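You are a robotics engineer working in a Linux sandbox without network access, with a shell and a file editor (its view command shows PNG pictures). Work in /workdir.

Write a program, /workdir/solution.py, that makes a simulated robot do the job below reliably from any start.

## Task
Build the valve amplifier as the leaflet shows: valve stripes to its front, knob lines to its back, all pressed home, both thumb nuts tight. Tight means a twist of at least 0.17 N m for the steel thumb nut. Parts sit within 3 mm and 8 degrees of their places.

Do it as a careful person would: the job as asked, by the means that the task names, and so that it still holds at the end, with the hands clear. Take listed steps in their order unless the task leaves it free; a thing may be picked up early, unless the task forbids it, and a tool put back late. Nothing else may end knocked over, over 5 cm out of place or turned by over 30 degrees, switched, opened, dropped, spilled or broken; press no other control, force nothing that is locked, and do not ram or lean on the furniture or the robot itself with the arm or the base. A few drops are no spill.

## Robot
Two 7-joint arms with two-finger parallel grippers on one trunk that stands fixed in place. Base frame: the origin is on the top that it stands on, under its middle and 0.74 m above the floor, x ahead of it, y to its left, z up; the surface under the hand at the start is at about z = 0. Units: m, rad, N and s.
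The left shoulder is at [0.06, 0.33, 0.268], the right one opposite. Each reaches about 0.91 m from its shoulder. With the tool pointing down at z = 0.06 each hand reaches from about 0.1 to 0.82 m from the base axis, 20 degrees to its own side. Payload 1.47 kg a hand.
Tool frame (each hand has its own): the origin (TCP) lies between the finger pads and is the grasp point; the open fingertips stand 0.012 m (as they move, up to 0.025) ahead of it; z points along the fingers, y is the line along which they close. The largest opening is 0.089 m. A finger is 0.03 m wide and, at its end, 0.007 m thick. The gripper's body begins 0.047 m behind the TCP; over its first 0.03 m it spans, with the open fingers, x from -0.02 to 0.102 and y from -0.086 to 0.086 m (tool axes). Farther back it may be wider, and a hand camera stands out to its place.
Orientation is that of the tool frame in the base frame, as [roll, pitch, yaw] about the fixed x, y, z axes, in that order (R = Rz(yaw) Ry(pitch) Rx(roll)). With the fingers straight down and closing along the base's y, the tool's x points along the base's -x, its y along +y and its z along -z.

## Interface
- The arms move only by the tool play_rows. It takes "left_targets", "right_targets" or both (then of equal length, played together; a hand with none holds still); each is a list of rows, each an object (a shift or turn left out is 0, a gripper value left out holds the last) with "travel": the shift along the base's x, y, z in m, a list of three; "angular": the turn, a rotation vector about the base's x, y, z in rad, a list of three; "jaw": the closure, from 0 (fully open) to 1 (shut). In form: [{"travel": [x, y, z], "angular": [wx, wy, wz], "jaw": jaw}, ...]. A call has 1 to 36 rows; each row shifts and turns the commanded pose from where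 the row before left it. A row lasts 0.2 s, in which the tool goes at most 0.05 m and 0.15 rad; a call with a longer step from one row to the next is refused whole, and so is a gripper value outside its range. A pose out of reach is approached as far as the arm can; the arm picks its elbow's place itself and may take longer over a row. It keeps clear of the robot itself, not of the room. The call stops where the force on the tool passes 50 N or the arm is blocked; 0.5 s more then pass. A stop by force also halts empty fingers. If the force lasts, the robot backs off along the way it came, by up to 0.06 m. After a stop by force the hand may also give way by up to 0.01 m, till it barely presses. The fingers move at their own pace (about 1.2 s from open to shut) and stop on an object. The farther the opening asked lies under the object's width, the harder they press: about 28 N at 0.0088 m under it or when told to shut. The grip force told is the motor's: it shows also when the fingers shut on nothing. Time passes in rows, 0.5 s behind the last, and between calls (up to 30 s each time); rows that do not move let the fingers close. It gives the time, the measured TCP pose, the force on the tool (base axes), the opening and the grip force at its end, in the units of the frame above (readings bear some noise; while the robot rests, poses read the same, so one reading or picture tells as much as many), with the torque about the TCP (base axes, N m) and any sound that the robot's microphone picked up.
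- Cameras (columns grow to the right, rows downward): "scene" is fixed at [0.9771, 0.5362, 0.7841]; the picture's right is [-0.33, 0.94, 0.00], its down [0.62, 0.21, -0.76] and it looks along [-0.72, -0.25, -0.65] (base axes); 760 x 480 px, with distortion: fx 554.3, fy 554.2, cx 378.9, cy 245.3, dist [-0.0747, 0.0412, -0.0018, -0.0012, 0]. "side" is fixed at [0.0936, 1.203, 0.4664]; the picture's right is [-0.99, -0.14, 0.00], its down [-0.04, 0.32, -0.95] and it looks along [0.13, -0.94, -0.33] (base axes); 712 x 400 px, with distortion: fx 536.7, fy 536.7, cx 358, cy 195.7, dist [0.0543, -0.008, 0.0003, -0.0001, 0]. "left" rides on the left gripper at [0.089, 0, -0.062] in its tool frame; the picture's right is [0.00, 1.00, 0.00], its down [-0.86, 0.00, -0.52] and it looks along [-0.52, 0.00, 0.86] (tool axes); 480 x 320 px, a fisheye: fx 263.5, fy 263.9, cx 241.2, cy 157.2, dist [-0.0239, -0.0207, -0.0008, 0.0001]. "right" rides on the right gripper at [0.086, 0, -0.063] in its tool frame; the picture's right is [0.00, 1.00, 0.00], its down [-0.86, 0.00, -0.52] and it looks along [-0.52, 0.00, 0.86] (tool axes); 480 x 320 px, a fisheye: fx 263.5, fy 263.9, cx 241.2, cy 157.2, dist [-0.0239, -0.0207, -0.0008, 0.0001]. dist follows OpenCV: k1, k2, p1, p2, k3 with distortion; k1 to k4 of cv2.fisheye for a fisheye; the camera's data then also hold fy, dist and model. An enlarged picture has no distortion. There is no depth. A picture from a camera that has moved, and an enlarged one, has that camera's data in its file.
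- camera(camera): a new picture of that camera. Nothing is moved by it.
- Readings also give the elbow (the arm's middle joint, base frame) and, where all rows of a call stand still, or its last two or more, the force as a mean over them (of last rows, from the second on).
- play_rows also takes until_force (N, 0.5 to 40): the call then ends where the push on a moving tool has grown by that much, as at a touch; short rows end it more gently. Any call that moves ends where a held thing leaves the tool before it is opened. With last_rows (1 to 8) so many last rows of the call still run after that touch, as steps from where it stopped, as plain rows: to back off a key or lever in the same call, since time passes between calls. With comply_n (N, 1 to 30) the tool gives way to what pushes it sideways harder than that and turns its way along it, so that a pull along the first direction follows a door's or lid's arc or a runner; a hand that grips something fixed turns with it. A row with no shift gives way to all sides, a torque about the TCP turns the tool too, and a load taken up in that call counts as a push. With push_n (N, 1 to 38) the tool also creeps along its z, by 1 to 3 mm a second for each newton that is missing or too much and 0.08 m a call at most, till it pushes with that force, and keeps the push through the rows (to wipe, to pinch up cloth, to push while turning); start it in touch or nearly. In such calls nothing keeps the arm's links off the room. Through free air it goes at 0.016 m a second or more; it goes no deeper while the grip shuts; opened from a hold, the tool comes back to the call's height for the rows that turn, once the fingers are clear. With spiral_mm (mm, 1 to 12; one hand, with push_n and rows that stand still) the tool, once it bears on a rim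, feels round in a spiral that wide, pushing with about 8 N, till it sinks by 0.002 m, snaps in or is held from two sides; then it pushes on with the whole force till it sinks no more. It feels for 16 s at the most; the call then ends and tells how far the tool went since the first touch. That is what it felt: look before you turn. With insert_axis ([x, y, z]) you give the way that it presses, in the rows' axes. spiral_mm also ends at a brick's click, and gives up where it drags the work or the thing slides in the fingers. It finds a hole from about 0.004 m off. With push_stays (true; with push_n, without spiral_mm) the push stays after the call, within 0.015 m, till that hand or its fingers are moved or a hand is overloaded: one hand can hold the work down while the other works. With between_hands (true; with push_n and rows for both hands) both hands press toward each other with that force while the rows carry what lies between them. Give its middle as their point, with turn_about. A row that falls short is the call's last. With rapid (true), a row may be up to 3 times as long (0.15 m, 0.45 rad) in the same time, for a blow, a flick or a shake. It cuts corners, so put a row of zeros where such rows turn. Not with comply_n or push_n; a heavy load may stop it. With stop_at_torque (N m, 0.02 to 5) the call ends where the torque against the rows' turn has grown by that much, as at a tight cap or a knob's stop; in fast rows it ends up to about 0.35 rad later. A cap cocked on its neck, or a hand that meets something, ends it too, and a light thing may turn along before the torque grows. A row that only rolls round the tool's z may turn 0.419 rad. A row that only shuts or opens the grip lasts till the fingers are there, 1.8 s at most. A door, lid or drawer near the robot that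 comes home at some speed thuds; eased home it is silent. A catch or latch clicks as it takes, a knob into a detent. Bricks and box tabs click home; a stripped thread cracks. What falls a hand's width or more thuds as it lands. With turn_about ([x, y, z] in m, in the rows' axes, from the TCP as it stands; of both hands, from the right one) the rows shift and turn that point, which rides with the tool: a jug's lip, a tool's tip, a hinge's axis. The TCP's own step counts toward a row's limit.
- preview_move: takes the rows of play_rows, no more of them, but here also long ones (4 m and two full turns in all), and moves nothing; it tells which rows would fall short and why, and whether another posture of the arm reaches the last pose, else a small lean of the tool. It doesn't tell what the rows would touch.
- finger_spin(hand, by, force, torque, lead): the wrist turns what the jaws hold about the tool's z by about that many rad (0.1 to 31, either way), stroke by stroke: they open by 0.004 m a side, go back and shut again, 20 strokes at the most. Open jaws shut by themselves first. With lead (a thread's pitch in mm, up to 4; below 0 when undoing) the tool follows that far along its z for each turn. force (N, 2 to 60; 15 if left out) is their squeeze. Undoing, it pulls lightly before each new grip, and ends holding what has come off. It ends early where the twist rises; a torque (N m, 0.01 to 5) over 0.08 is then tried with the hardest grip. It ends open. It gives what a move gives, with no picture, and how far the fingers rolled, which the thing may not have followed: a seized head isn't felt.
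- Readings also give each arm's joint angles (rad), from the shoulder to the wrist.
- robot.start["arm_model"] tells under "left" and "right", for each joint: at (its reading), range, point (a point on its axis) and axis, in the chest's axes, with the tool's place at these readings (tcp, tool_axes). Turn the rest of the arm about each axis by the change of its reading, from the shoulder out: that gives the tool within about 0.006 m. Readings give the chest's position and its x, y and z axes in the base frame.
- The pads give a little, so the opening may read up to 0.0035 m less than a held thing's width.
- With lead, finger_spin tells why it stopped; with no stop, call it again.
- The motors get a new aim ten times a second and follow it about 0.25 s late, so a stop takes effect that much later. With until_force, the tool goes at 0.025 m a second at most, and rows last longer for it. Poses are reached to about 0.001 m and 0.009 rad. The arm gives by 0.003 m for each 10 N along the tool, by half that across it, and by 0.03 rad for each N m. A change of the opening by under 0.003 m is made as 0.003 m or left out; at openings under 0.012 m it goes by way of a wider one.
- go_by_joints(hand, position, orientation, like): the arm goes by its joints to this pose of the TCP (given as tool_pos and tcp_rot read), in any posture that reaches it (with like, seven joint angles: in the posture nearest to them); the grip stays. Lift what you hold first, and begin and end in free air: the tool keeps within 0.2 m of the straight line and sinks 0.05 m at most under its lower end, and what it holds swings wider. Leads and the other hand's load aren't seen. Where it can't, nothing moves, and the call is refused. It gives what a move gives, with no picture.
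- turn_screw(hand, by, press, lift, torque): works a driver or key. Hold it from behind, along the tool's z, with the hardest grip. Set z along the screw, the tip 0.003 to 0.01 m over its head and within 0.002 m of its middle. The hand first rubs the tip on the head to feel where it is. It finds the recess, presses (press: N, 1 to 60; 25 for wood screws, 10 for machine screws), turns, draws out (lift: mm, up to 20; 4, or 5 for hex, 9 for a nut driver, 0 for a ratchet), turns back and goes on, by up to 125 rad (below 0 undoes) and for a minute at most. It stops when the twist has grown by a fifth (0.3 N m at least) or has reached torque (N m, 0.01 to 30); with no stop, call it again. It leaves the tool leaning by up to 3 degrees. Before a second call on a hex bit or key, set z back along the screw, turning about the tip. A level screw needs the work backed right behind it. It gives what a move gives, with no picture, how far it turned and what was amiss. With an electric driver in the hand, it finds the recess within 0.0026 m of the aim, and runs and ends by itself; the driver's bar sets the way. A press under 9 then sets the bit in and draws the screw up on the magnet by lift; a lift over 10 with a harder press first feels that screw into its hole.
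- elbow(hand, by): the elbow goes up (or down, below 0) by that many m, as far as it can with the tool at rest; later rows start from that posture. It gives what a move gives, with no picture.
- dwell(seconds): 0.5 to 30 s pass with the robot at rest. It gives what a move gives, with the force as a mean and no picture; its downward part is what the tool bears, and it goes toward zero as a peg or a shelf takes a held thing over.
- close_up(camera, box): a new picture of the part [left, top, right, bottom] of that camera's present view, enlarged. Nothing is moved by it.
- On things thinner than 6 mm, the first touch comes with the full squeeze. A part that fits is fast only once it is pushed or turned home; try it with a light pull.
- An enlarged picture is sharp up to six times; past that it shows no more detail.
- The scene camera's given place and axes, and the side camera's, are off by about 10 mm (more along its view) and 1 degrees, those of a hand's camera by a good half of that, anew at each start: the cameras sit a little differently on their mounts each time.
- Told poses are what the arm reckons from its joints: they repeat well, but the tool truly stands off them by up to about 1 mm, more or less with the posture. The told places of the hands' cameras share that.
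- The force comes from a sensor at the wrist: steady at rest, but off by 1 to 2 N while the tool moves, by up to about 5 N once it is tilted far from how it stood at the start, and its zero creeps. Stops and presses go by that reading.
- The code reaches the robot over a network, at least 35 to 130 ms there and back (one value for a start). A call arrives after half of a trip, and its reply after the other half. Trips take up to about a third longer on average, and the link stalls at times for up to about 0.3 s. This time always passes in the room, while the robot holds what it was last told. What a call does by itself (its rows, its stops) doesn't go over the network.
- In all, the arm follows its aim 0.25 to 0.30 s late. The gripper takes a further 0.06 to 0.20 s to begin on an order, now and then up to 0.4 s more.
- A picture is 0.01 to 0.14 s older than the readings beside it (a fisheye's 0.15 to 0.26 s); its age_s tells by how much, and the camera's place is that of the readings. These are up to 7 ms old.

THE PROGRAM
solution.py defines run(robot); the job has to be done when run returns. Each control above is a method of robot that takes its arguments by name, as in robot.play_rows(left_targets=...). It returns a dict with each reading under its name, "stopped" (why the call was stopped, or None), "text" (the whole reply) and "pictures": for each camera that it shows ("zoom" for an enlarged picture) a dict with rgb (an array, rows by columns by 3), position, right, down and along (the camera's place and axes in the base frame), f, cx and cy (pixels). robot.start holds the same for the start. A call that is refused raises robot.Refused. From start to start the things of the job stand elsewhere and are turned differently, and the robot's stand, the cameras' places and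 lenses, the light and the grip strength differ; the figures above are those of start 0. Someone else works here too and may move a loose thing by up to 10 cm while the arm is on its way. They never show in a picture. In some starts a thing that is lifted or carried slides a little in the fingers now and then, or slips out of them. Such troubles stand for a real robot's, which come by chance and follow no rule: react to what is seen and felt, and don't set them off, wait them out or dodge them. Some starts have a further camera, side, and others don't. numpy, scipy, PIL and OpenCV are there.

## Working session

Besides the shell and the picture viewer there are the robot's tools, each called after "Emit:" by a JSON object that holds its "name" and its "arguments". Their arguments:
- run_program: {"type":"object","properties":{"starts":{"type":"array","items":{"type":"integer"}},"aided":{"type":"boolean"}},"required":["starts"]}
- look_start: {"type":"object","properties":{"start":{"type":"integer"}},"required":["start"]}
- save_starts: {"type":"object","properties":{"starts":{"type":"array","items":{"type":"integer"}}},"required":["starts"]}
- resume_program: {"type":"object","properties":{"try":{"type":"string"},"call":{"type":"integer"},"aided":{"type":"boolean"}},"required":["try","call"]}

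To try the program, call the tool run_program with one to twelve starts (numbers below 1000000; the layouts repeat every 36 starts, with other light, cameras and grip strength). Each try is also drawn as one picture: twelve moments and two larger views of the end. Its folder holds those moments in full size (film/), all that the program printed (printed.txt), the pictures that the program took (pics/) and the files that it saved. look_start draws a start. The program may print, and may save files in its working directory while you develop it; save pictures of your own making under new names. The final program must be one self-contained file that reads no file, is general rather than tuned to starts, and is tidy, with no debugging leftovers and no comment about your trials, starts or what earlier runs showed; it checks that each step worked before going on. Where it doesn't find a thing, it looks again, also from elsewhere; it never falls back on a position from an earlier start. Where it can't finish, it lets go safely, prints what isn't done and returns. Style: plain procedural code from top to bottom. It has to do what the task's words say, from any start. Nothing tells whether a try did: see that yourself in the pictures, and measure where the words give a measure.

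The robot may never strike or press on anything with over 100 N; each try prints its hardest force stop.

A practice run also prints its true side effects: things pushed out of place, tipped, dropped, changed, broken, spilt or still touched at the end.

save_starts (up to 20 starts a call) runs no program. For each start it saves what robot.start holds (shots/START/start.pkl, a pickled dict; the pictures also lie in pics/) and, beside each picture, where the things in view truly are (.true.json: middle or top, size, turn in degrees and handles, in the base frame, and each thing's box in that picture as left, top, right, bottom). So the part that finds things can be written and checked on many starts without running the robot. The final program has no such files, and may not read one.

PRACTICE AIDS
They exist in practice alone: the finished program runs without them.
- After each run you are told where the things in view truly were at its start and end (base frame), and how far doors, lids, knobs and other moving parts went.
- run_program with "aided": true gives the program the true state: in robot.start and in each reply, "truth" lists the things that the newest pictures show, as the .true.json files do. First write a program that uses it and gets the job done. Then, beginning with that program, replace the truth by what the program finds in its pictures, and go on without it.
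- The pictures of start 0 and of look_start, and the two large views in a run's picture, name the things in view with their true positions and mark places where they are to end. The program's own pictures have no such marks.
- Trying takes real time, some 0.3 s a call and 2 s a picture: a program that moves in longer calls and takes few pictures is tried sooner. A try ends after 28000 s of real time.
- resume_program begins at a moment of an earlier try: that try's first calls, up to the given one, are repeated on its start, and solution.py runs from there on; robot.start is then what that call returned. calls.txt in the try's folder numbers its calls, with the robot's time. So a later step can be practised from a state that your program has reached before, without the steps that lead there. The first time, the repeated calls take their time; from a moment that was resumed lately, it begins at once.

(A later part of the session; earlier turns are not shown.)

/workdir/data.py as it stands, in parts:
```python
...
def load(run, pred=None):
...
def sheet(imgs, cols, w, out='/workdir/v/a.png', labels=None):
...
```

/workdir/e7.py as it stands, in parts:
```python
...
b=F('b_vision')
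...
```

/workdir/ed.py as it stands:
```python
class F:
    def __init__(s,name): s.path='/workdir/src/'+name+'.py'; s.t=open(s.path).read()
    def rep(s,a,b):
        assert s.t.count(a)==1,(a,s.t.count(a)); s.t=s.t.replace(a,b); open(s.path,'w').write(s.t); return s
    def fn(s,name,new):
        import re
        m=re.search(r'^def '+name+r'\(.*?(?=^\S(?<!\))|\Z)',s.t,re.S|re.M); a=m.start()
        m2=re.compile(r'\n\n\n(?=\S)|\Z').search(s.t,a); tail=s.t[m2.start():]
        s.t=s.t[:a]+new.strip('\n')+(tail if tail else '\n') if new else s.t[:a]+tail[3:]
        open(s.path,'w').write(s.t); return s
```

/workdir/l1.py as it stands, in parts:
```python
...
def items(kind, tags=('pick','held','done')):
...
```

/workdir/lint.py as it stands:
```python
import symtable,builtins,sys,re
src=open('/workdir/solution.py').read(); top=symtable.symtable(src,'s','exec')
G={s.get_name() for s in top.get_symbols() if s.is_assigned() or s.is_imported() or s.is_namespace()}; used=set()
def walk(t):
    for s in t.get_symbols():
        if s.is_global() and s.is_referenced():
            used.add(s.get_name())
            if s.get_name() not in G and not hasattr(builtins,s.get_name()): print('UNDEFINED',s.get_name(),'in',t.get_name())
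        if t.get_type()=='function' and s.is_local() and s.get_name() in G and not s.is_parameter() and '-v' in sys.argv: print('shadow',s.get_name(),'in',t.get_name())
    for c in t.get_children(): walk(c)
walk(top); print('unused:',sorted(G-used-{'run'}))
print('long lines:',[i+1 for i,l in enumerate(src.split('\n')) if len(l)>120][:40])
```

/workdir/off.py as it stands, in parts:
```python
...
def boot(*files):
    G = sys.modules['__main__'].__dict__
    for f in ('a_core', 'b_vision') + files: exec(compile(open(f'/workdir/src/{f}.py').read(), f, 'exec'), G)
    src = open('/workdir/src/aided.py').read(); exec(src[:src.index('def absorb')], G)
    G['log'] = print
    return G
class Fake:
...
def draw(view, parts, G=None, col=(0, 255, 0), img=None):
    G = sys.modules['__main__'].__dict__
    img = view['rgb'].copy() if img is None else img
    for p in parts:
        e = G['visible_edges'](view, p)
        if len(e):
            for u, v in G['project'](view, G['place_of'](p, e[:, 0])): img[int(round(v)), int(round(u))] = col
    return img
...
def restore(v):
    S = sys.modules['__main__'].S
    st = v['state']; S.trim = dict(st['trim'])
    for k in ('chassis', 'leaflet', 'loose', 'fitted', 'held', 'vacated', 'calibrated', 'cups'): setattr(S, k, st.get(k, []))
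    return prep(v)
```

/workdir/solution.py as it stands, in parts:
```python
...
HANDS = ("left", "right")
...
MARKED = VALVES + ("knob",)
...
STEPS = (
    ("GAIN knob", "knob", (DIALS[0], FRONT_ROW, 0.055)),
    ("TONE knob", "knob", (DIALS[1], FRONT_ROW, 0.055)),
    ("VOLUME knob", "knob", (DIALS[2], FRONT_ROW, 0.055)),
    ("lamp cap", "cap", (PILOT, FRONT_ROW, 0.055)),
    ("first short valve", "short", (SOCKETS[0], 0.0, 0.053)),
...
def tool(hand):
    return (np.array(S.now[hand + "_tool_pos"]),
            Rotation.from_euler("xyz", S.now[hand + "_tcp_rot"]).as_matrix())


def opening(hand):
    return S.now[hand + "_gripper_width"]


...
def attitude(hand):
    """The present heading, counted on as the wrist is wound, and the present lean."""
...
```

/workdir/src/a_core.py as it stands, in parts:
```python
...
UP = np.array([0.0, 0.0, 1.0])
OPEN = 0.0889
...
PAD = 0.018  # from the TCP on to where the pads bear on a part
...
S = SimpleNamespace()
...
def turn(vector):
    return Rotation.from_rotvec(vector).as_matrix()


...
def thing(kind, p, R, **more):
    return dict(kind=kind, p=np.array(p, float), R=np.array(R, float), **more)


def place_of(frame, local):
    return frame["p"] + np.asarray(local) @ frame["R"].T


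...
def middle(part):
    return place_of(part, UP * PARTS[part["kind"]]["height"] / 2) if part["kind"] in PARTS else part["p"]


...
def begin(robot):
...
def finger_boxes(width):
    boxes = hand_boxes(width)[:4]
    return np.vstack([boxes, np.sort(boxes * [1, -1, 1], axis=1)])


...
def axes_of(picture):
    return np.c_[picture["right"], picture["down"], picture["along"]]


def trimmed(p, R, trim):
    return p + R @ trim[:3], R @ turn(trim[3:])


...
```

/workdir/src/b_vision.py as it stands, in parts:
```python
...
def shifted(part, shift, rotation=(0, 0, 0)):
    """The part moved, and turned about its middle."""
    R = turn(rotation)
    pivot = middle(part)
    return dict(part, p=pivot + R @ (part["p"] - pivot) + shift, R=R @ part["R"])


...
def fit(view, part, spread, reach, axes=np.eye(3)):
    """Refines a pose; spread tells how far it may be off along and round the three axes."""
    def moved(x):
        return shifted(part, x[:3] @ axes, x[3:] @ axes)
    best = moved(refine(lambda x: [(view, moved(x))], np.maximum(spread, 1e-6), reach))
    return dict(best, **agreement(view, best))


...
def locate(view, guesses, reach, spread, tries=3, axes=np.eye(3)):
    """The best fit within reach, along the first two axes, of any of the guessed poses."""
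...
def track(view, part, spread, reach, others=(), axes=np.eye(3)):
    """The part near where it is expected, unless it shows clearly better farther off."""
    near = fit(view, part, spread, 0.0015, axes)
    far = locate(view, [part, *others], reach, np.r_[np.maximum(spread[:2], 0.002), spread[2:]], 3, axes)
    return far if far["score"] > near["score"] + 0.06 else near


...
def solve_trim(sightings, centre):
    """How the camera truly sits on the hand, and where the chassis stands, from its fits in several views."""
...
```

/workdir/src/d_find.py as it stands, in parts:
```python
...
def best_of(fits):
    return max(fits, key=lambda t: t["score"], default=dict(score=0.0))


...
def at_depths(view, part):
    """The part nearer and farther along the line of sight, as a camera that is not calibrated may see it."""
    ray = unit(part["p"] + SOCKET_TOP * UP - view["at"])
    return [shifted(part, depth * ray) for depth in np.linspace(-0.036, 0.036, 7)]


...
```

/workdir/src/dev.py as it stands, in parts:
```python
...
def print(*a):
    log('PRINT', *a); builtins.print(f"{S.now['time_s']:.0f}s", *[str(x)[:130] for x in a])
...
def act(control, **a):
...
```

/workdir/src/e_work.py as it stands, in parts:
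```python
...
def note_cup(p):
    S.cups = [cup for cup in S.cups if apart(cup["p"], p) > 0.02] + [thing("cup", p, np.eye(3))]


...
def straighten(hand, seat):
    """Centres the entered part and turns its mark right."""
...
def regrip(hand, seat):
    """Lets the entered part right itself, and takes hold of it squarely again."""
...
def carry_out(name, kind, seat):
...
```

```bash
cd /workdir; cat > fat3.py <<'E'
from off import *
import json
boot('c_shapes','d_find','e_work')
class F2:
    class Refused(Exception): pass
    start=pickle.load(open('shots/305/start.pkl','rb'))
begin(F2)
def view_of(n,w,hand='left'):
    j=json.load(open(f'runs/035_start305/pics/{n:03d}_zoom.json')); j={k:np.array(v) if isinstance(v,list) else v for k,v in j.items()}
    told=(j['position'],axes_of(j)); at,axes=trimmed(*told,S.trim[hand]); R=told[1]@S.mount[hand][1].T
    frame=dict(p=told[0]-R@S.mount[hand][0],R=R)
    return dict(at=at,axes=axes,told=told,hand=hand,rgb=cv2.imread(f'runs/035_start305/pics/{n:03d}_zoom.png')[...,::-1].copy(),cache={},tool=frame,screens=[(frame,finger_boxes(w))],f=j['f'],fy=j['f'],cx=j['cx'],cy=j['cy'],dist=None,opening=w)
S.chassis=thing('chassis',[0.273,0.192,0],turn(UP*np.radians(-102)))
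sight=[];spread=[0.003,0.003,0.004,0.01,0.01,0.02]
for n in (44,46,49,51,54,56,57,58,59,60):
    try: v=view_of(n,OPEN)
    except Exception: continue
    seen=fit(v,locate(v,at_depths(v,S.chassis),0.022,spread),spread,0.0003)
    print(n,seen['score'],v['tool']['p'].round(3))
    if seen['score']>0.55: sight.append((v,seen))
S.trim['left'],S.chassis=solve_trim(sight[:4],0.0)
print(S.trim['left']*1000,S.chassis['p'])
out=[]
for n in (498,502,508,510,511,520,580,584,588,592,596,601,607,612):
    v=view_of(n,0.0375); v['n']=n; v['mark']=-0.8 if n<570 else 1.4; out.append(v)
pickle.dump((out,S.chassis),open('fat305.pkl','wb'))
E
python fat3.py
```

```text
44 0.6613264966789336 [0.33  0.101 0.323]
46 0.8496858279531422 [0.241 0.181 0.251]
49 0.7798608400830108 [0.265 0.148 0.142]
51 0.7749301056335169 [0.264 0.147 0.142]
54 0.7813326881879928 [0.265 0.146 0.141]
[ 0.32569506 -1.18042603 -5.69895275  0.99963429  8.48610942  7.39022681] [0.27240744 0.19219955 0.        ]
```

```bash
cd /workdir; cat > fat4.py <<'E'
from off import *
boot('c_shapes','d_find','e_work')
class F2:
    class Refused(Exception): pass
    start=pickle.load(open('shots/305/start.pkl','rb'))
begin(F2)
V,S.chassis=pickle.load(open('fat305.pkl','rb'))
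def old(v,exp,R):
    swung=[shifted(exp,0,R[:,1]*tl) for tl in (-0.15,0.15,-0.3,0.3)]
    slide,tilt=0.0002,0.15*0.096+0.003
    return track(v,exp,[0.001+slide,slide,0.0002,0.002,0.002,tilt],0.02,swung,R.T[[0,2,1]])
def new(v,a,R):
    rocked=[shifted(a,0.016*t*R[:,1]*sg,R[:,0]*t) for t in (-0.12,-0.06,0,0.06,0.12) for sg in (1,)]
    return max((fit(v,g,[0.001,0.0005,0.001,0.04,0.002,0.02],0.0015,R.T[[0,2,1]]) for g in rocked),key=lambda t:t['score'])
I=[];L=[]
for v in V:
    p,R=v['tool']['p'],v['tool']['R']
    exp=thing('fat',p+PAD*R[:,2]-UP*(0.078-PAD),S.chassis['R'])
    a=old(v,exp,R); b=new(v,a,R)
    sl=lambda q:np.degrees(np.arcsin(q['R'][:,2]@R[:,1]))
    fl=lambda q:np.degrees(np.arcsin(q['R'][:,2]@R[:,0]))
    print(v['n'],'R',R[2].round(2),'old %.2f side %.1f fore %.1f'%(a['score'],sl(a),fl(a)),'| new %.2f side %.1f fore %.1f'%(b['score'],sl(b),fl(b)),'foot',((b['p']-p)@R*1000).round(1),'waist y %.1f'%((place_of(b,0.0645*UP)-p)@R[:,1]*1000),middle(b).round(4))
    I.append(draw(v,[b],img=draw(v,[a],col=(255,0,255)))); L.append(v['n'])
sheet([I[k] for k in (0,1,6,7,8,11)],3,460,labels=[L[k] for k in (0,1,6,7,8,11)])
E
python fat4.py
```

```text
498 R [ 0.01  0.   -1.  ] old 0.27 side 0.2 fore 0.2 | new 0.40 side 3.4 fore 0.8 foot [ 2.  -2.7 77.4] waist y 1.1 [0.2467 0.0903 0.1338]
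502 R [-0.  0. -1.] old 0.29 side 0.1 fore 0.1 | new 0.46 side 3.4 fore 0.8 foot [ 2.  -2.7 77.5] waist y 1.1 [0.2475 0.0892 0.1121]
508 R [ 0.01  0.02 -1.  ] old 0.27 side 0.9 fore -16.6 | new 0.33 side 3.2 fore -16.3 foot [20.6 -2.2 74.5] waist y 1.4 [0.2489 0.0807 0.1024]
510 R [-0.04 -0.   -1.  ] old 0.36 side 0.1 fore -23.4 | new 0.45 side 1.5 fore -25.2 foot [29.7 -0.9 70.4] waist y 0.8 [0.2421 0.0866 0.1037]
511 R [-0.04 -0.   -1.  ] old 0.35 side 0.0 fore -22.9 | new 0.43 side 2.0 fore -25.1 foot [29.5 -1.4 70.5] waist y 0.9 [0.2423 0.0867 0.1035]
520 R [-0.42  0.   -0.91] old 0.34 side 0.2 fore -45.8 | new 0.40 side 1.4 fore -47.0 foot [46.4 -0.7 58.9] waist y 1.0 [0.3524 0.5288 0.0969]
580 R [-0.01 -0.   -1.  ] old 0.27 side -0.0 fore 8.9 | new 0.29 side 2.8 fore 7.5 foot [-7.2 -2.2 83.3] waist y 0.9 [0.2499 0.0902 0.129 ]
584 R [-0.01 -0.   -1.  ] old 0.20 side -0.0 fore -1.6 | new 0.37 side 4.0 fore 0.2 foot [ 2.7 -3.3 78.1] waist y 1.2 [0.2501 0.0932 0.1127]
588 R [-0.01 -0.   -1.  ] old 0.27 side 0.0 fore 8.9 | new 0.29 side 2.9 fore 7.5 foot [-7.2 -2.3 83.2] waist y 0.9 [0.2496 0.0898 0.1288]
592 R [-0.01 -0.   -1.  ] old 0.26 side 0.0 fore 8.6 | new 0.29 side 2.8 fore 7.5 foot [-7.1 -2.3 83.2] waist y 0.9 [0.249  0.088  0.1282]
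596 R [-0.01 -0.   -1.  ] old 0.27 side -0.0 fore 8.0 | new 0.28 side 3.7 fore 7.3 foot [-6.8 -3.6 83.1] waist y 0.6 [0.2486 0.088  0.1072]
601 R [-0.  0. -1.] old 0.18 side 0.3 fore -0.1 | new 0.44 side 5.5 fore -0.4 foot [ 1.9 -5.  77.4] waist y 1.2 [0.3187 0.5391 0.0995]
607 R [-0.01 -0.   -1.  ] old 0.16 side -0.2 fore -0.6 | new 0.43 side 5.4 fore -0.5 foot [ 1.9 -5.  77.5] waist y 1.1 [0.3192 0.5387 0.0988]
612 R [-0.  0. -1.] old 0.19 side 0.3 fore -0.1 | new 0.43 side 5.4 fore -0.6 foot [ 1.8 -5.  77.8] waist y 1.0 [0.3189 0.5382 0.0989]
```

View /workdir/v/a.png

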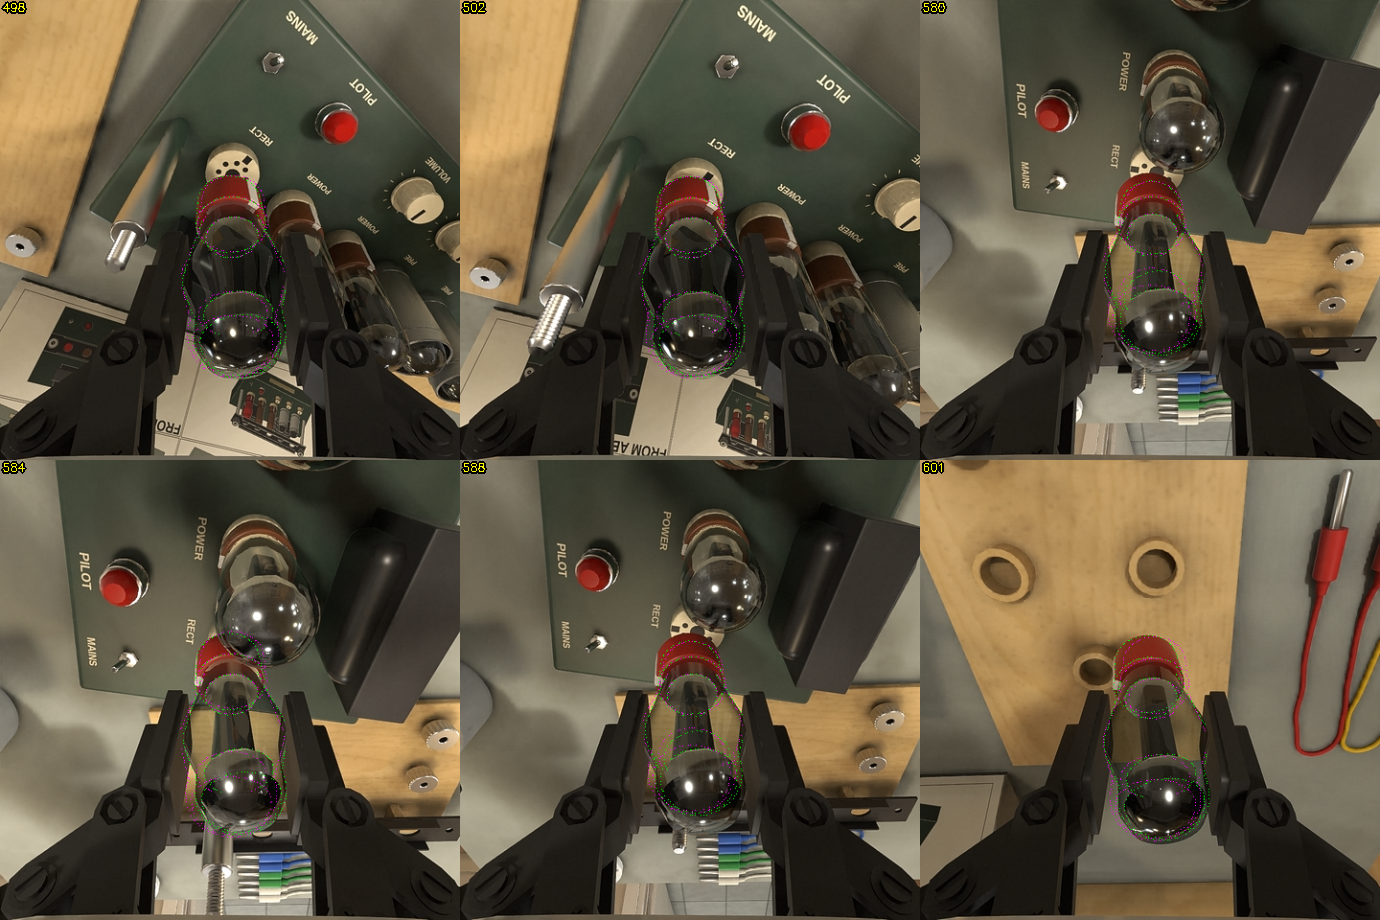

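```bash
cd /workdir; cat > fat5.py <<'E'
from off import *
boot('c_shapes','d_find','e_work')
def old(v,exp,R):
    swung=[shifted(exp,0,R[:,1]*tl) for tl in (-0.15,0.15,-0.3,0.3)]
    slide,tilt=0.0002,0.15*0.096+0.003
    return track(v,exp,[0.001+slide,slide,0.0002,0.002,0.002,tilt],0.02,swung,R.T[[0,2,1]])
def new(v,exp,R):
    slide,tilt=0.0002,0.15*0.096+0.003
    spread,axes=[0.001+slide,slide,0.001,0.04,0.002,tilt],R.T[[0,2,1]]
    g=best_of([fit(v,shifted(exp,R[:,1]*-0.016*a,R[:,0]*a),spread,0.0015,axes) for a in (-0.12,-0.06,0,0.06,0.12)])
    swung=[shifted(g,0,R[:,1]*tl) for tl in (-0.15,0.15,-0.3,0.3)]
    return track(v,g,spread,0.02,swung,axes)
class F2:
    class Refused(Exception): pass
    start=pickle.load(open('shots/305/start.pkl','rb'))
begin(F2)
V,S.chassis=pickle.load(open('fat305.pkl','rb'))
sl=lambda q:np.degrees(np.arcsin(q['R'][:,2]@R[:,1]))
fl=lambda q:np.degrees(np.arcsin(q['R'][:,2]@R[:,0]))
for v in V:
    p,R=v['tool']['p'],v['tool']['R']
    exp=thing('fat',p+PAD*R[:,2]-UP*(0.078-PAD),S.chassis['R'])
    b=new(v,exp,R)
    print(v['n'],'new %.2f side %.1f fore %.1f'%(b['score'],sl(b),fl(b)),'foot',((b['p']-p)@R*1000).round(1))
D=pickle.load(open('fat.pkl','rb'));last=None;rows=[]
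for v in D:
    if v['run']!=last: begin(Fake(v['run'])); last=v['run']
    v=restore(v); hand=v['hand']; p,R=v['tool']['p'],v['tool']['R']; load=S.held[hand]
    exp=thing('fat',p+R@load['p'],R@load['R'])
    t=[t for t in v['truth'] or [] if 'fat' in t['name']][0]
    a,b=old(v,exp,R),new(v,exp,R)
    rows.append(np.r_[a['score'],b['score'],sl(a),sl(b),fl(a),fl(b),(b['p']-a['p'])@R*1000,(middle(a)-t['centre'])@R*1000,(middle(b)-t['centre'])@R*1000])
r=np.array(rows); np.set_printoptions(linewidth=200,suppress=True)
print('score a,b side a,b fore a,b footdiff xyz  err a xyz err b xyz')
for f in (np.mean,np.std,np.min,np.max): print(f(r,axis=0).round(2))
E
time python fat5.py; grep -n "def best_of" -A4 src/*.py
```

```text
498 new 0.40 side 3.4 fore 0.7 foot [ 1.9 -2.8 77.6]
502 new 0.45 side 3.4 fore 0.6 foot [ 2.  -2.7 77.7]
508 new 0.22 side -0.5 fore 0.6 foot [-0.2  1.7 78.1]
510 new 0.35 side 2.6 fore -21.5 foot [25.1 -2.  72.8]
511 new 0.34 side 2.8 fore -18.8 foot [22.4 -2.2 74.2]
520 new 0.37 side 1.6 fore -45.4 foot [45.8 -0.8 59.8]
580 new 0.44 side 4.1 fore 0.3 foot [ 2.7 -3.4 78.1]
584 new 0.38 side 4.0 fore 0.4 foot [ 2.6 -3.4 78.1]
588 new 0.42 side 4.1 fore 0.3 foot [ 2.7 -3.4 78.1]
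592 new 0.41 side 4.1 fore 0.3 foot [ 2.7 -3.4 78. ]
596 new 0.39 side 4.0 fore 0.3 foot [ 2.6 -3.4 78.1]
601 new 0.42 side 5.5 fore -0.6 foot [ 1.9 -5.1 77.7]
607 new 0.41 side 5.5 fore -0.6 foot [ 1.8 -5.1 77.8]
612 new 0.42 side 5.6 fore -0.6 foot [ 1.8 -5.1 77.7]
score a,b side a,b fore a,b footdiff xyz  err a xyz err b xyz
[ 0.37  0.37  0.05  0.04  0.53  0.6  -0.05  0.03 -0.04 -0.39 -0.08 -0.18 -0.38 -0.06 -0.21]
[0.04 0.04 0.19 0.32 0.43 0.47 0.13 0.37 0.09 0.51 0.53 0.42 0.51 0.58 0.43]
[ 0.24  0.26 -0.41 -1.13 -0.4  -0.36 -0.46 -0.87 -0.23 -1.68 -1.41 -1.03 -1.87 -1.46 -1.15]
[0.45 0.45 0.43 0.86 1.91 2.01 0.2  1.66 0.19 1.01 1.09 1.02 0.94 1.49 0.92]
src/d_find.py:161:def best_of(fits):
src/d_find.py-162-    return max(fits, key=lambda t: t["score"], default=dict(score=0.0))
src/d_find.py-163-
src/d_find.py-164-
src/d_find.py-165-def overview(hand, y):
real	0m40.964s
user	0m39.970s
sys	0m1.041s
```

```bash
cd /workdir; cat build.sh; python - <<'E'
from ed import F
f=F('e_work')
f.rep('''        seen = track(view, expected, [0.001 + slide, slide, 0.0002, 0.002, 0.002, tilt], 0.02, swung, R.T[[0, 2, 1]])
''','''        seen = track(view, expected, [0.001 + slide, slide, 0.0002, 0.002, 0.002, tilt], 0.02, swung, R.T[[0, 2, 1]])
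        if kind == "fat":
            rocked = rocked_fit(view, expected, R)
            seen = rocked if rocked["score"] > seen["score"] + 0.04 else seen
''')
f.rep('''def inspect_load(hand, mark=True):''','''def rocked_fit(view, valve, R):
    """The fat valve is held by its bulge, on which it may also lean toward either finger."""
    guesses = [shifted(valve, -0.016 * angle * R[:, 1], angle * R[:, 0]) for angle in (-0.12, -0.06, 0.0, 0.06, 0.12)]
    return best_of([fit(view, guess, [0.0012, 0.0002, 0.001, 0.04, 0.002, 0.017], 0.0015, R.T[[0, 2, 1]])
                    for guess in guesses])


def inspect_load(hand, mark=True):''')
f.rep('''        if kind in MARKED:
            straighten(hand, seat)
''','''        if kind == "fat" and abs(S.held[hand]["R"][1, 2]) > 0.025:
            regrip(hand, seat)
        if kind in MARKED:
            straighten(hand, seat)
''')
E
diff old/src_034/e_work.py src/e_work.py
cat > mkresume.py <<'E'
import pickle,base64,zlib,numpy as np,sys
st=pickle.load(open('shots/305/start.pkl','rb'))
st={k:v for k,v in st.items() if k!='truth'}
st['pictures']={h:dict(st['pictures'][h],rgb=np.zeros_like(st['pictures'][h]['rgb'])) for h in ('left','right')}
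blob=base64.b64encode(zlib.compress(pickle.dumps(st))).decode()
open('src/resume305.py','w').write(f'''
import base64, zlib
def run(robot):
    begin(SimpleNamespace(start=pickle.loads(zlib.decompress(base64.b64decode("{blob}")))))
    S.robot = robot
    act("dwell", seconds=0.5)
    S.aim = {{h: tool(h) for h in HANDS}}
    S.trim["left"] = np.array([0.3257, -1.1804, -5.699, 0.9996, 8.486, 7.390]) / 1000
    S.calibrated, S.parked = ["left"], {{"right"}}
    S.chassis = thing("chassis", [0.2724, 0.1922, 0], turn(UP * np.radians(-102.2)))
    S.fitted = list(STEPS[:10])
    p, R = tool("left")
    psi, lean = attitude("left")
    S.held["left"] = thing("fat", [0, 0, 0.078], R.T @ S.chassis["R"], width=opening("left"), psi=psi, lean=0.0, setbacks=0)
    S.vacated = [thing("fat", [0.287, 0.451, 0.010], np.eye(3))]
    note_cup(S.vacated[0]["p"])
    carry_out(*STEPS[10])
    robot.close_up(camera="scene", box=[340, 200, 460, 320])
    print(open("log.txt").read())
''')
E
python mkresume.py; ./build.sh src/dev.py src/resume305.py; tail -c 600 solution.py
```

```text
#!/bin/sh
cd /workdir; cat src/a_core.py src/b_vision.py src/c_shapes.py src/d_find.py src/e_work.py "$@" > solution.py
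211a212,218
> def rocked_fit(view, valve, R):
>     """The fat valve is held by its bulge, on which it may also lean toward either finger."""
>     guesses = [shifted(valve, -0.016 * angle * R[:, 1], angle * R[:, 0]) for angle in (-0.12, -0.06, 0.0, 0.06, 0.12)]
>     return best_of([fit(view, guess, [0.0012, 0.0002, 0.001, 0.04, 0.002, 0.017], 0.0015, R.T[[0, 2, 1]])
>                     for guess in guesses])
> 
> 
225a233,235
>         if kind == "fat":
>             rocked = rocked_fit(view, expected, R)
>             seen = rocked if rocked["score"] > seen["score"] + 0.04 else seen
569a580,581
>         if kind == "fat" and abs(S.held[hand]["R"][1, 2]) > 0.025:
>             regrip(hand, seat)
99, 0.9996, 8.486, 7.390]) / 1000
    S.calibrated, S.parked = ["left"], {"right"}
    S.chassis = thing("chassis", [0.2724, 0.1922, 0], turn(UP * np.radians(-102.2)))
    S.fitted = list(STEPS[:10])
    p, R = tool("left")
    psi, lean = attitude("left")
    S.held["left"] = thing("fat", [0, 0, 0.078], R.T @ S.chassis["R"], width=opening("left"), psi=psi, lean=0.0, setbacks=0)
    S.vacated = [thing("fat", [0.287, 0.451, 0.010], np.eye(3))]
    note_cup(S.vacated[0]["p"])
    carry_out(*STEPS[10])
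    robot.close_up(camera="scene", box=[340, 200, 460, 320])
    print(open("log.txt").read())
```

Emit:
{"name": "resume_program", "arguments": {"try": "035_start305", "call": 454, "aided": true}}

```text
start 305: the program ran to its end; ended at 894 s after 18 calls; force stops 0; side effects: none; picture: runs/038_start305/film.png
truly, at the start (base frame, m): amplifier chassis middle [0.273, 0.192, 0.085], turned -102.0 degrees; valve shield middle [0.407, 0.641, 0.022], turned 177.0 degrees; valve shield middle [0.456, 0.48, 0.042], turned -110.0 degrees; valve guard middle [0.32, -0.165, 0.031], turned 0.0 degrees; short valve middle [0.212, 0.45, 0.047], turned -64.0 degrees; short valve middle [0.286, 0.541, 0.047], turned -119.0 degrees; tall valve middle [0.211, 0.54, 0.055], turned -79.0 degrees; tall valve middle [0.357, 0.497, 0.055], turned -104.0 degrees; fat valve middle [0.287, 0.451, 0.058], turned -54.0 degrees; cream knob middle [0.22, -0.03, 0.018], turned -60.0 degrees; cream knob middle [0.232, -0.102, 0.018], turned 173.0 degrees; cream knob middle [0.3, -0.03, 0.018], turned -130.0 degrees; red lamp cap middle [0.3, -0.09, 0.018], turned -90.0 degrees; steel thumb nut middle [0.42, -0.03, 0.018], turned -90.0 degrees; steel thumb nut middle [0.42, -0.09, 0.018], turned -90.0 degrees; knob board middle [0.32, -0.105, 0.013], turned -90.0 degrees
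truly, at the end (base frame, m): amplifier chassis middle [0.273, 0.192, 0.085], turned -102.0 degrees; valve shield middle [0.284, 0.241, 0.085], turned 116.0 degrees; valve shield middle [0.295, 0.293, 0.085], turned -140.0 degrees; valve guard middle [0.32, -0.165, 0.031], turned 0.0 degrees; short valve middle [0.294, 0.293, 0.09], turned -102.0 degrees; short valve middle [0.284, 0.242, 0.09], turned -101.0 degrees; tall valve middle [0.262, 0.141, 0.098], turned -104.0 degrees; tall valve middle [0.273, 0.192, 0.098], turned -103.0 degrees; fat valve middle [0.251, 0.09, 0.101], turned -100.0 degrees; cream knob middle [0.234, 0.307, 0.064], turned -102.0 degrees; cream knob middle [0.212, 0.203, 0.064], turned -102.0 degrees; cream knob middle [0.223, 0.255, 0.064], turned -103.0 degrees; red lamp cap middle [0.196, 0.128, 0.064], turned -96.0 degrees; steel thumb nut middle [0.42, -0.03, 0.018], turned -90.0 degrees; steel thumb nut middle [0.42, -0.09, 0.018], turned -90.0 degrees; knob board middle [0.32, -0.105, 0.013], turned -90.0 degrees
894s [875s c1]  .  r [0.1083, -0.7272, 0.3275] F [-0.1, 0.2, 0.4] w 0.0 q3,4,7 -0.038 2.032 0.012 
[876s c2]  . lower_onto/travel l [0.
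```

```bash
cd /workdir; cut -c1-260 runs/038_start305/log.txt
```

```text
[875s c1]  .  r [0.1083, -0.7272, 0.3275] F [-0.1, 0.2, 0.4] w 0.0 q3,4,7 -0.038 2.032 0.012 
[876s c2]  . lower_onto/travel l [0.2508, 0.0903, 0.164] F [-0.1, -0.9, 0.0] w 0.0374 q3,4,7 -0.489 2.684 -1.518 
[876s c3]   mark 1.02 yaw -104.4
[876s c3] LOAD fat sc 0.00/0.00 at [0.2487, 0.0895, 0.1342] yaw -104 tilt 3 ERR [-1.3, 0.5, -1.8] yaw -1.4 truetilt 4 in tool [1.5744, -2.5132, 77.7642]
[876s c4] CHASSIS chassis sc 0.62/0.08 at [0.2712, 0.1928, -0.0] yaw -102 tilt 0 ERR [-1.8, 0.8, -0.0] yaw -0.4 truetilt 0
[878s c5]  . fit_load/lower_onto l [0.2498, 0.0946, 0.1481] F [-0.2, -1.0, -0.1] w 0.0374 q3,4,7 -0.496 2.721 -1.496 
[882s c6]  . lower_onto/feel_along l [0.2505, 0.0936, 0.1315] F [0.1, -1.3, 1.3] w 0.0374 q3,4,7 -0.51 2.747 -1.499  TOUCH; 
[883s c7]  . let_go/set_fingers l [0.2496, 0.0936, 0.1313] F [-0.1, -1.1, 0.2] w 0.0461 q3,4,7 -0.506 2.751 -1.496 
[884s c8]  . press_home/regrip l [0.2481, 0.0914, 0.1316] F [-0.1, -0.9, 0.3] w 0.0461 q3,4,7 -0.503 2.747 -1.492 
[886s c9]  . regrip/set_fingers l [0.2482, 0.0913, 0.1319] F [0.1, -1.1, 0.4] w 0.0374 q3,4,7 -0.503 2.747 -1.492 
[886s c10]   mark 0.76 yaw -105.5
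[886s c10] LOAD fat sc 0.00/0.00 at [0.2487, 0.0919, 0.1016] yaw -105 tilt 3 ERR [-1.3, 0.9, -1.4] yaw -2.5 truetilt 3 in tool [-1.5806, -1.6919, 78.2236]
[887s c11]  . press_home/straighten l [0.248, 0.0924, 0.1325] F [3.4, -3.2, 0.5] w 0.0374 q3,4,7 -0.497 2.758 -1.452 
[890s c12]  . fit_load/press_home l [0.2498, 0.0893, 0.1292] F [-3.4, 0.8, 24.6] w 0.0374 q3,4,7 -0.504 2.749 -1.461 heard: snap
[891s c13]  . let_go/set_fingers l [0.2497, 0.0893, 0.1291] F [-0.2, -1.0, 0.5] w 0.0461 q3,4,7 -0.503 2.749 -1.461 
[892s c14]  . inspect_seat/rise l [0.2463, 0.0928, 0.1865] F [-0.1, -1.0, 0.4] w 0.0461 q3,4,7 -0.436 2.656 -1.45 
[894s c15]  . inspect_seat/rest l [0.2463, 0.0928, 0.1865] F [-0.2, -1.1, 0.2] w 0.0461 q3,4,7 -0.436 2.655 -1.45 
[894s c16] CHASSIS nothing
[894s c17]   mark 1.00 yaw -100.8
[894s c17] SEAT fat sc 0.47/0.41 at [0.2493, 0.0909, 0.1001] yaw -101 tilt 1 ERR [-1.7, 0.9, -0.9] yaw -0.8 truetilt 0 MISS [-0.5, 0.3, -0.9] skew 1.6
[894s c17] DONE fat valve snap
[894s c17] PRINT [875s c1]  .  r [0.1083, -0.7272, 0.3275] F [-0.1, 0.2, 0.4] w 0.0 q3,4,7 -0.038 2.032 0.012 
[876s c2]  . lower_onto/travel l [0.2508, 0.0903, 0.164] F [-0.1, -0.9, 0.0] w 0.0374 q3,4,7 -0.489 2.684 -1.518 
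[876s c3]   mark 1.02 yaw -104.4
[876s c3] LOAD fat sc 0.00/0.00 at [0.2487, 0.0895, 0.1342] yaw -104 tilt 3 ERR [-1.3, 0.5, -1.8] yaw -1.4 truetilt 4 in tool [1.5744, -2.5132, 77.7642]
[876s c4] CHASSIS chassis sc 0.62/0.08 at [0.2712, 0.1928, -0.0] yaw -102 tilt 0 ERR [-1.8, 0.8, -0.0] yaw -0.4 truetilt 0
[878s c5]  . fit_load/lower_onto l [0.2498, 0.0946, 0.1481] F [-0.2, -1.0, -0.1] w 0.0374 q3,4,7 -0.496 2.721 -1.496 
[882s c6]  . lower_onto/feel_along l [0.2505, 0.0936, 0.1315] F [0.1, -1.3, 1.3] w 0.0374 q3,4,7 -0.51 2.747 -1.499  TOUCH; 
[883s c7]  . let_go/set_fingers l [0.2496, 0.0936, 0.1313] F [-0.1, -1.1, 0.2] w 0.0461 q3,4,7 -0.506 2.751 -1.496 
[884s c8]  . press_home/regrip l [0.2481, 0.0914, 0.1316] F [-0.1, -0.9, 0.3] w 0.0461 q3,4,7 -0.503 2.747 -1.492 
[886s c9]  . regrip/set_fingers l [0.2482, 0.0913, 0.1319] F [0.1, -1.1, 0.4] w 0.0374 q3,4,7 -0.503 2.747 -1.492 
[886s c10]   mark 0.76 yaw -105.5
[886s c10] LOAD fat sc 0.00/0.00 at [0.2487, 0.0919, 0.1016] yaw -105 tilt 3 ERR [-1.3, 0.9, -1.4] yaw -2.5 truetilt 3 in tool [-1.5806, -1.6919, 78.2236]
[887s c11]  . press_home/straighten l [0.248, 0.0924, 0.1325] F [3.4, -3.2, 0.5] w 0.0374 q3,4,7 -0.497 2.758 -1.452 
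[890s c12]  . fit_load/press_home l [0.2498, 0.0893, 0.1292] F [-3.4, 0.8, 24.6] w 0.0374 q3,4,7 -0.504 2.749 -1.461 heard: snap
[891s c13]  . let_go/set_fingers l [0.2497, 0.0893, 0.1291] F [-0.2, -1.0, 0.5] w 0.0461 q3,4,7 -0.503 2.749 -1.461 
[892s c14]  . inspect_seat/rise l [0.2463, 0.0928, 0.1865] F [-0.1, -1.0, 0.4] w 0.0461 q3,4,7 -0.436 2.656 -1.45 
[894s c15]  . inspect_seat/rest l [0.2463, 0.0928, 0.1865] F [-0.2, -1.1, 0.2] w 0.0461 q3,4,7 -0.436 2.655 -1.45 
[894s c16] CHASSIS nothing
[894s c17]   mark 1.00 yaw -100.8
[894s c17] SEAT fat sc 0.47/0.41 at [0.2493, 0.0909, 0.1001] yaw -101 tilt 1 ERR [-1.7, 0.9, -0.9] yaw -0.8 truetilt 0 MISS [-0.5, 0.3, -0.9] skew 1.6
[894s c17] DONE fat valve snap
```

```bash
cd /workdir; python - <<'E'
from ed import F
f=F('e_work')
f.rep('''        if kind == "fat" and abs(S.held[hand]["R"][1, 2]) > 0.025:
            regrip(hand, seat)
''','')
E
sed -i '/print(open("log.txt").read())/d' src/resume305.py; diff old/src_034/e_work.py src/e_work.py; ./build.sh src/dev.py src/resume305.py
```

```text
211a212,218
> def rocked_fit(view, valve, R):
>     """The fat valve is held by its bulge, on which it may also lean toward either finger."""
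>     guesses = [shifted(valve, -0.016 * angle * R[:, 1], angle * R[:, 0]) for angle in (-0.12, -0.06, 0.0, 0.06, 0.12)]
>     return best_of([fit(view, guess, [0.0012, 0.0002, 0.001, 0.04, 0.002, 0.017], 0.0015, R.T[[0, 2, 1]])
>                     for guess in guesses])
> 
> 
225a233,235
>         if kind == "fat":
>             rocked = rocked_fit(view, expected, R)
>             seen = rocked if rocked["score"] > seen["score"] + 0.04 else seen
```

Emit:
{"name": "resume_program", "arguments": {"try": "035_start305", "call": 454, "aided": true}}

```text
start 305: the program ran to its end; ended at 890 s after 15 calls; force stops 0; side effects: none; picture: runs/039_start305/film.png
truly, at the start (base frame, m): amplifier chassis middle [0.273, 0.192, 0.085], turned -102.0 degrees; valve shield middle [0.407, 0.641, 0.022], turned 177.0 degrees; valve shield middle [0.456, 0.48, 0.042], turned -110.0 degrees; valve guard middle [0.32, -0.165, 0.031], turned 0.0 degrees; short valve middle [0.212, 0.45, 0.047], turned -64.0 degrees; short valve middle [0.286, 0.541, 0.047], turned -119.0 degrees; tall valve middle [0.211, 0.54, 0.055], turned -79.0 degrees; tall valve middle [0.357, 0.497, 0.055], turned -104.0 degrees; fat valve middle [0.287, 0.451, 0.058], turned -54.0 degrees; cream knob middle [0.22, -0.03, 0.018], turned -60.0 degrees; cream knob middle [0.232, -0.102, 0.018], turned 173.0 degrees; cream knob middle [0.3, -0.03, 0.018], turned -130.0 degrees; red lamp cap middle [0.3, -0.09, 0.018], turned -90.0 degrees; steel thumb nut middle [0.42, -0.03, 0.018], turned -90.0 degrees; steel thumb nut middle [0.42, -0.09, 0.018], turned -90.0 degrees; knob board middle [0.32, -0.105, 0.013], turned -90.0 degrees
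truly, at the end (base frame, m): amplifier chassis middle [0.273, 0.192, 0.085], turned -102.0 degrees; valve shield middle [0.284, 0.241, 0.085], turned 116.0 degrees; valve shield middle [0.295, 0.293, 0.085], turned -140.0 degrees; valve guard middle [0.32, -0.165, 0.031], turned 0.0 degrees; short valve middle [0.294, 0.293, 0.09], turned -102.0 degrees; short valve middle [0.284, 0.242, 0.09], turned -101.0 degrees; tall valve middle [0.262, 0.141, 0.098], turned -104.0 degrees; tall valve middle [0.273, 0.192, 0.098], turned -103.0 degrees; fat valve middle [0.251, 0.09, 0.101], turned -102.0 degrees; cream knob middle [0.234, 0.307, 0.064], turned -102.0 degrees; cream knob middle [0.212, 0.203, 0.064], turned -102.0 degrees; cream knob middle [0.223, 0.255, 0.064], turned -103.0 degrees; red lamp cap middle [0.196, 0.128, 0.064], turned -96.0 degrees; steel thumb nut middle [0.42, -0.03, 0.018], turned -90.0 degrees; steel thumb nut middle [0.42, -0.09, 0.018], turned -90.0 degrees; knob board middle [0.32, -0.105, 0.013], turned -90.0 degrees
```

```bash
cd /workdir; ./build.sh; cut -c1-220 $(ls -d runs/*_start305 | tail -1)/log.txt; python lint.py
```

```text
[875s c1]  .  r [0.1083, -0.7272, 0.3275] F [0.0, 0.2, 0.6] w 0.0 q3,4,7 -0.038 2.032 0.012 
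[876s c2]  . lower_onto/travel l [0.2508, 0.0903, 0.164] F [-0.3, -0.9, -0.1] w 0.0374 q3,4,7 -0.489 2.684 -1.518 
[876s c3]   mark 1.02 yaw -104.3
[876s c3] LOAD fat sc 0.00/0.00 at [0.2487, 0.0895, 0.1341] yaw -104 tilt 3 ERR [-1.3, 0.5, -1.9] yaw -1.3 truetilt 4 in tool [1.5733, -2.452, 77.7908]
[876s c4] CHASSIS chassis sc 0.62/0.08 at [0.2712, 0.1928, -0.0] yaw -102 tilt 0 ERR [-1.8, 0.8, -0.0] yaw -0.4 truetilt 0
[878s c5]  . fit_load/lower_onto l [0.2498, 0.0944, 0.1482] F [-0.2, -0.9, -0.2] w 0.0374 q3,4,7 -0.496 2.721 -1.496 
[882s c6]  . lower_onto/feel_along l [0.2503, 0.0938, 0.1315] F [0.1, -1.5, 1.1] w 0.0374 q3,4,7 -0.51 2.751 -1.499  TOUCH; 
[882s c7]   mark 0.84 yaw -102.3
[882s c7] LOAD fat sc 0.00/0.00 at [0.2483, 0.0925, 0.1016] yaw -102 tilt 4 ERR [-1.7, 0.5, -1.4] yaw -0.3 truetilt 4 in tool [1.3039, -2.7101, 77.8791]
[883s c8]  . press_home/straighten l [0.2507, 0.094, 0.132] F [2.1, -2.8, -0.2] w 0.0374 q3,4,7 -0.52 2.745 -1.515 
[885s c9]  . fit_load/press_home l [0.2522, 0.0906, 0.1282] F [-1.7, -0.9, 25.6] w 0.0374 q3,4,7 -0.525 2.747 -1.52 heard: snap
[887s c10]  . let_go/set_fingers l [0.2522, 0.0906, 0.1282] F [-0.2, -0.9, 0.5] w 0.0461 q3,4,7 -0.524 2.747 -1.522 
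[888s c11]  . inspect_seat/rise l [0.2497, 0.0952, 0.1865] F [-0.3, -0.7, 0.3] w 0.0461 q3,4,7 -0.454 2.651 -1.513 
[889s c12]  . inspect_seat/rest l [0.2496, 0.0953, 0.1862] F [-0.4, -0.9, 0.4] w 0.0461 q3,4,7 -0.456 2.651 -1.513 
[889s c13] CHASSIS nothing
[889s c14]   mark 0.99 yaw -103.0
[889s c14] SEAT fat sc 0.48/0.44 at [0.2486, 0.0911, 0.1009] yaw -103 tilt 1 ERR [-2.4, 1.1, -0.1] yaw -1.0 truetilt 0 MISS [-0.6, -0.4, -0.1] skew -0.6
[889s c14] DONE fat valve snap
unused: ['lathe', 'millimetres']
long lines: []
```

```bash
cd /workdir; ./build.sh; cp solution.py old/final_040.py; python -m py_compile solution.py && grep -c "" solution.py; grep -n "open(\|pickle\|truth" solution.py
```

```text
2221
```

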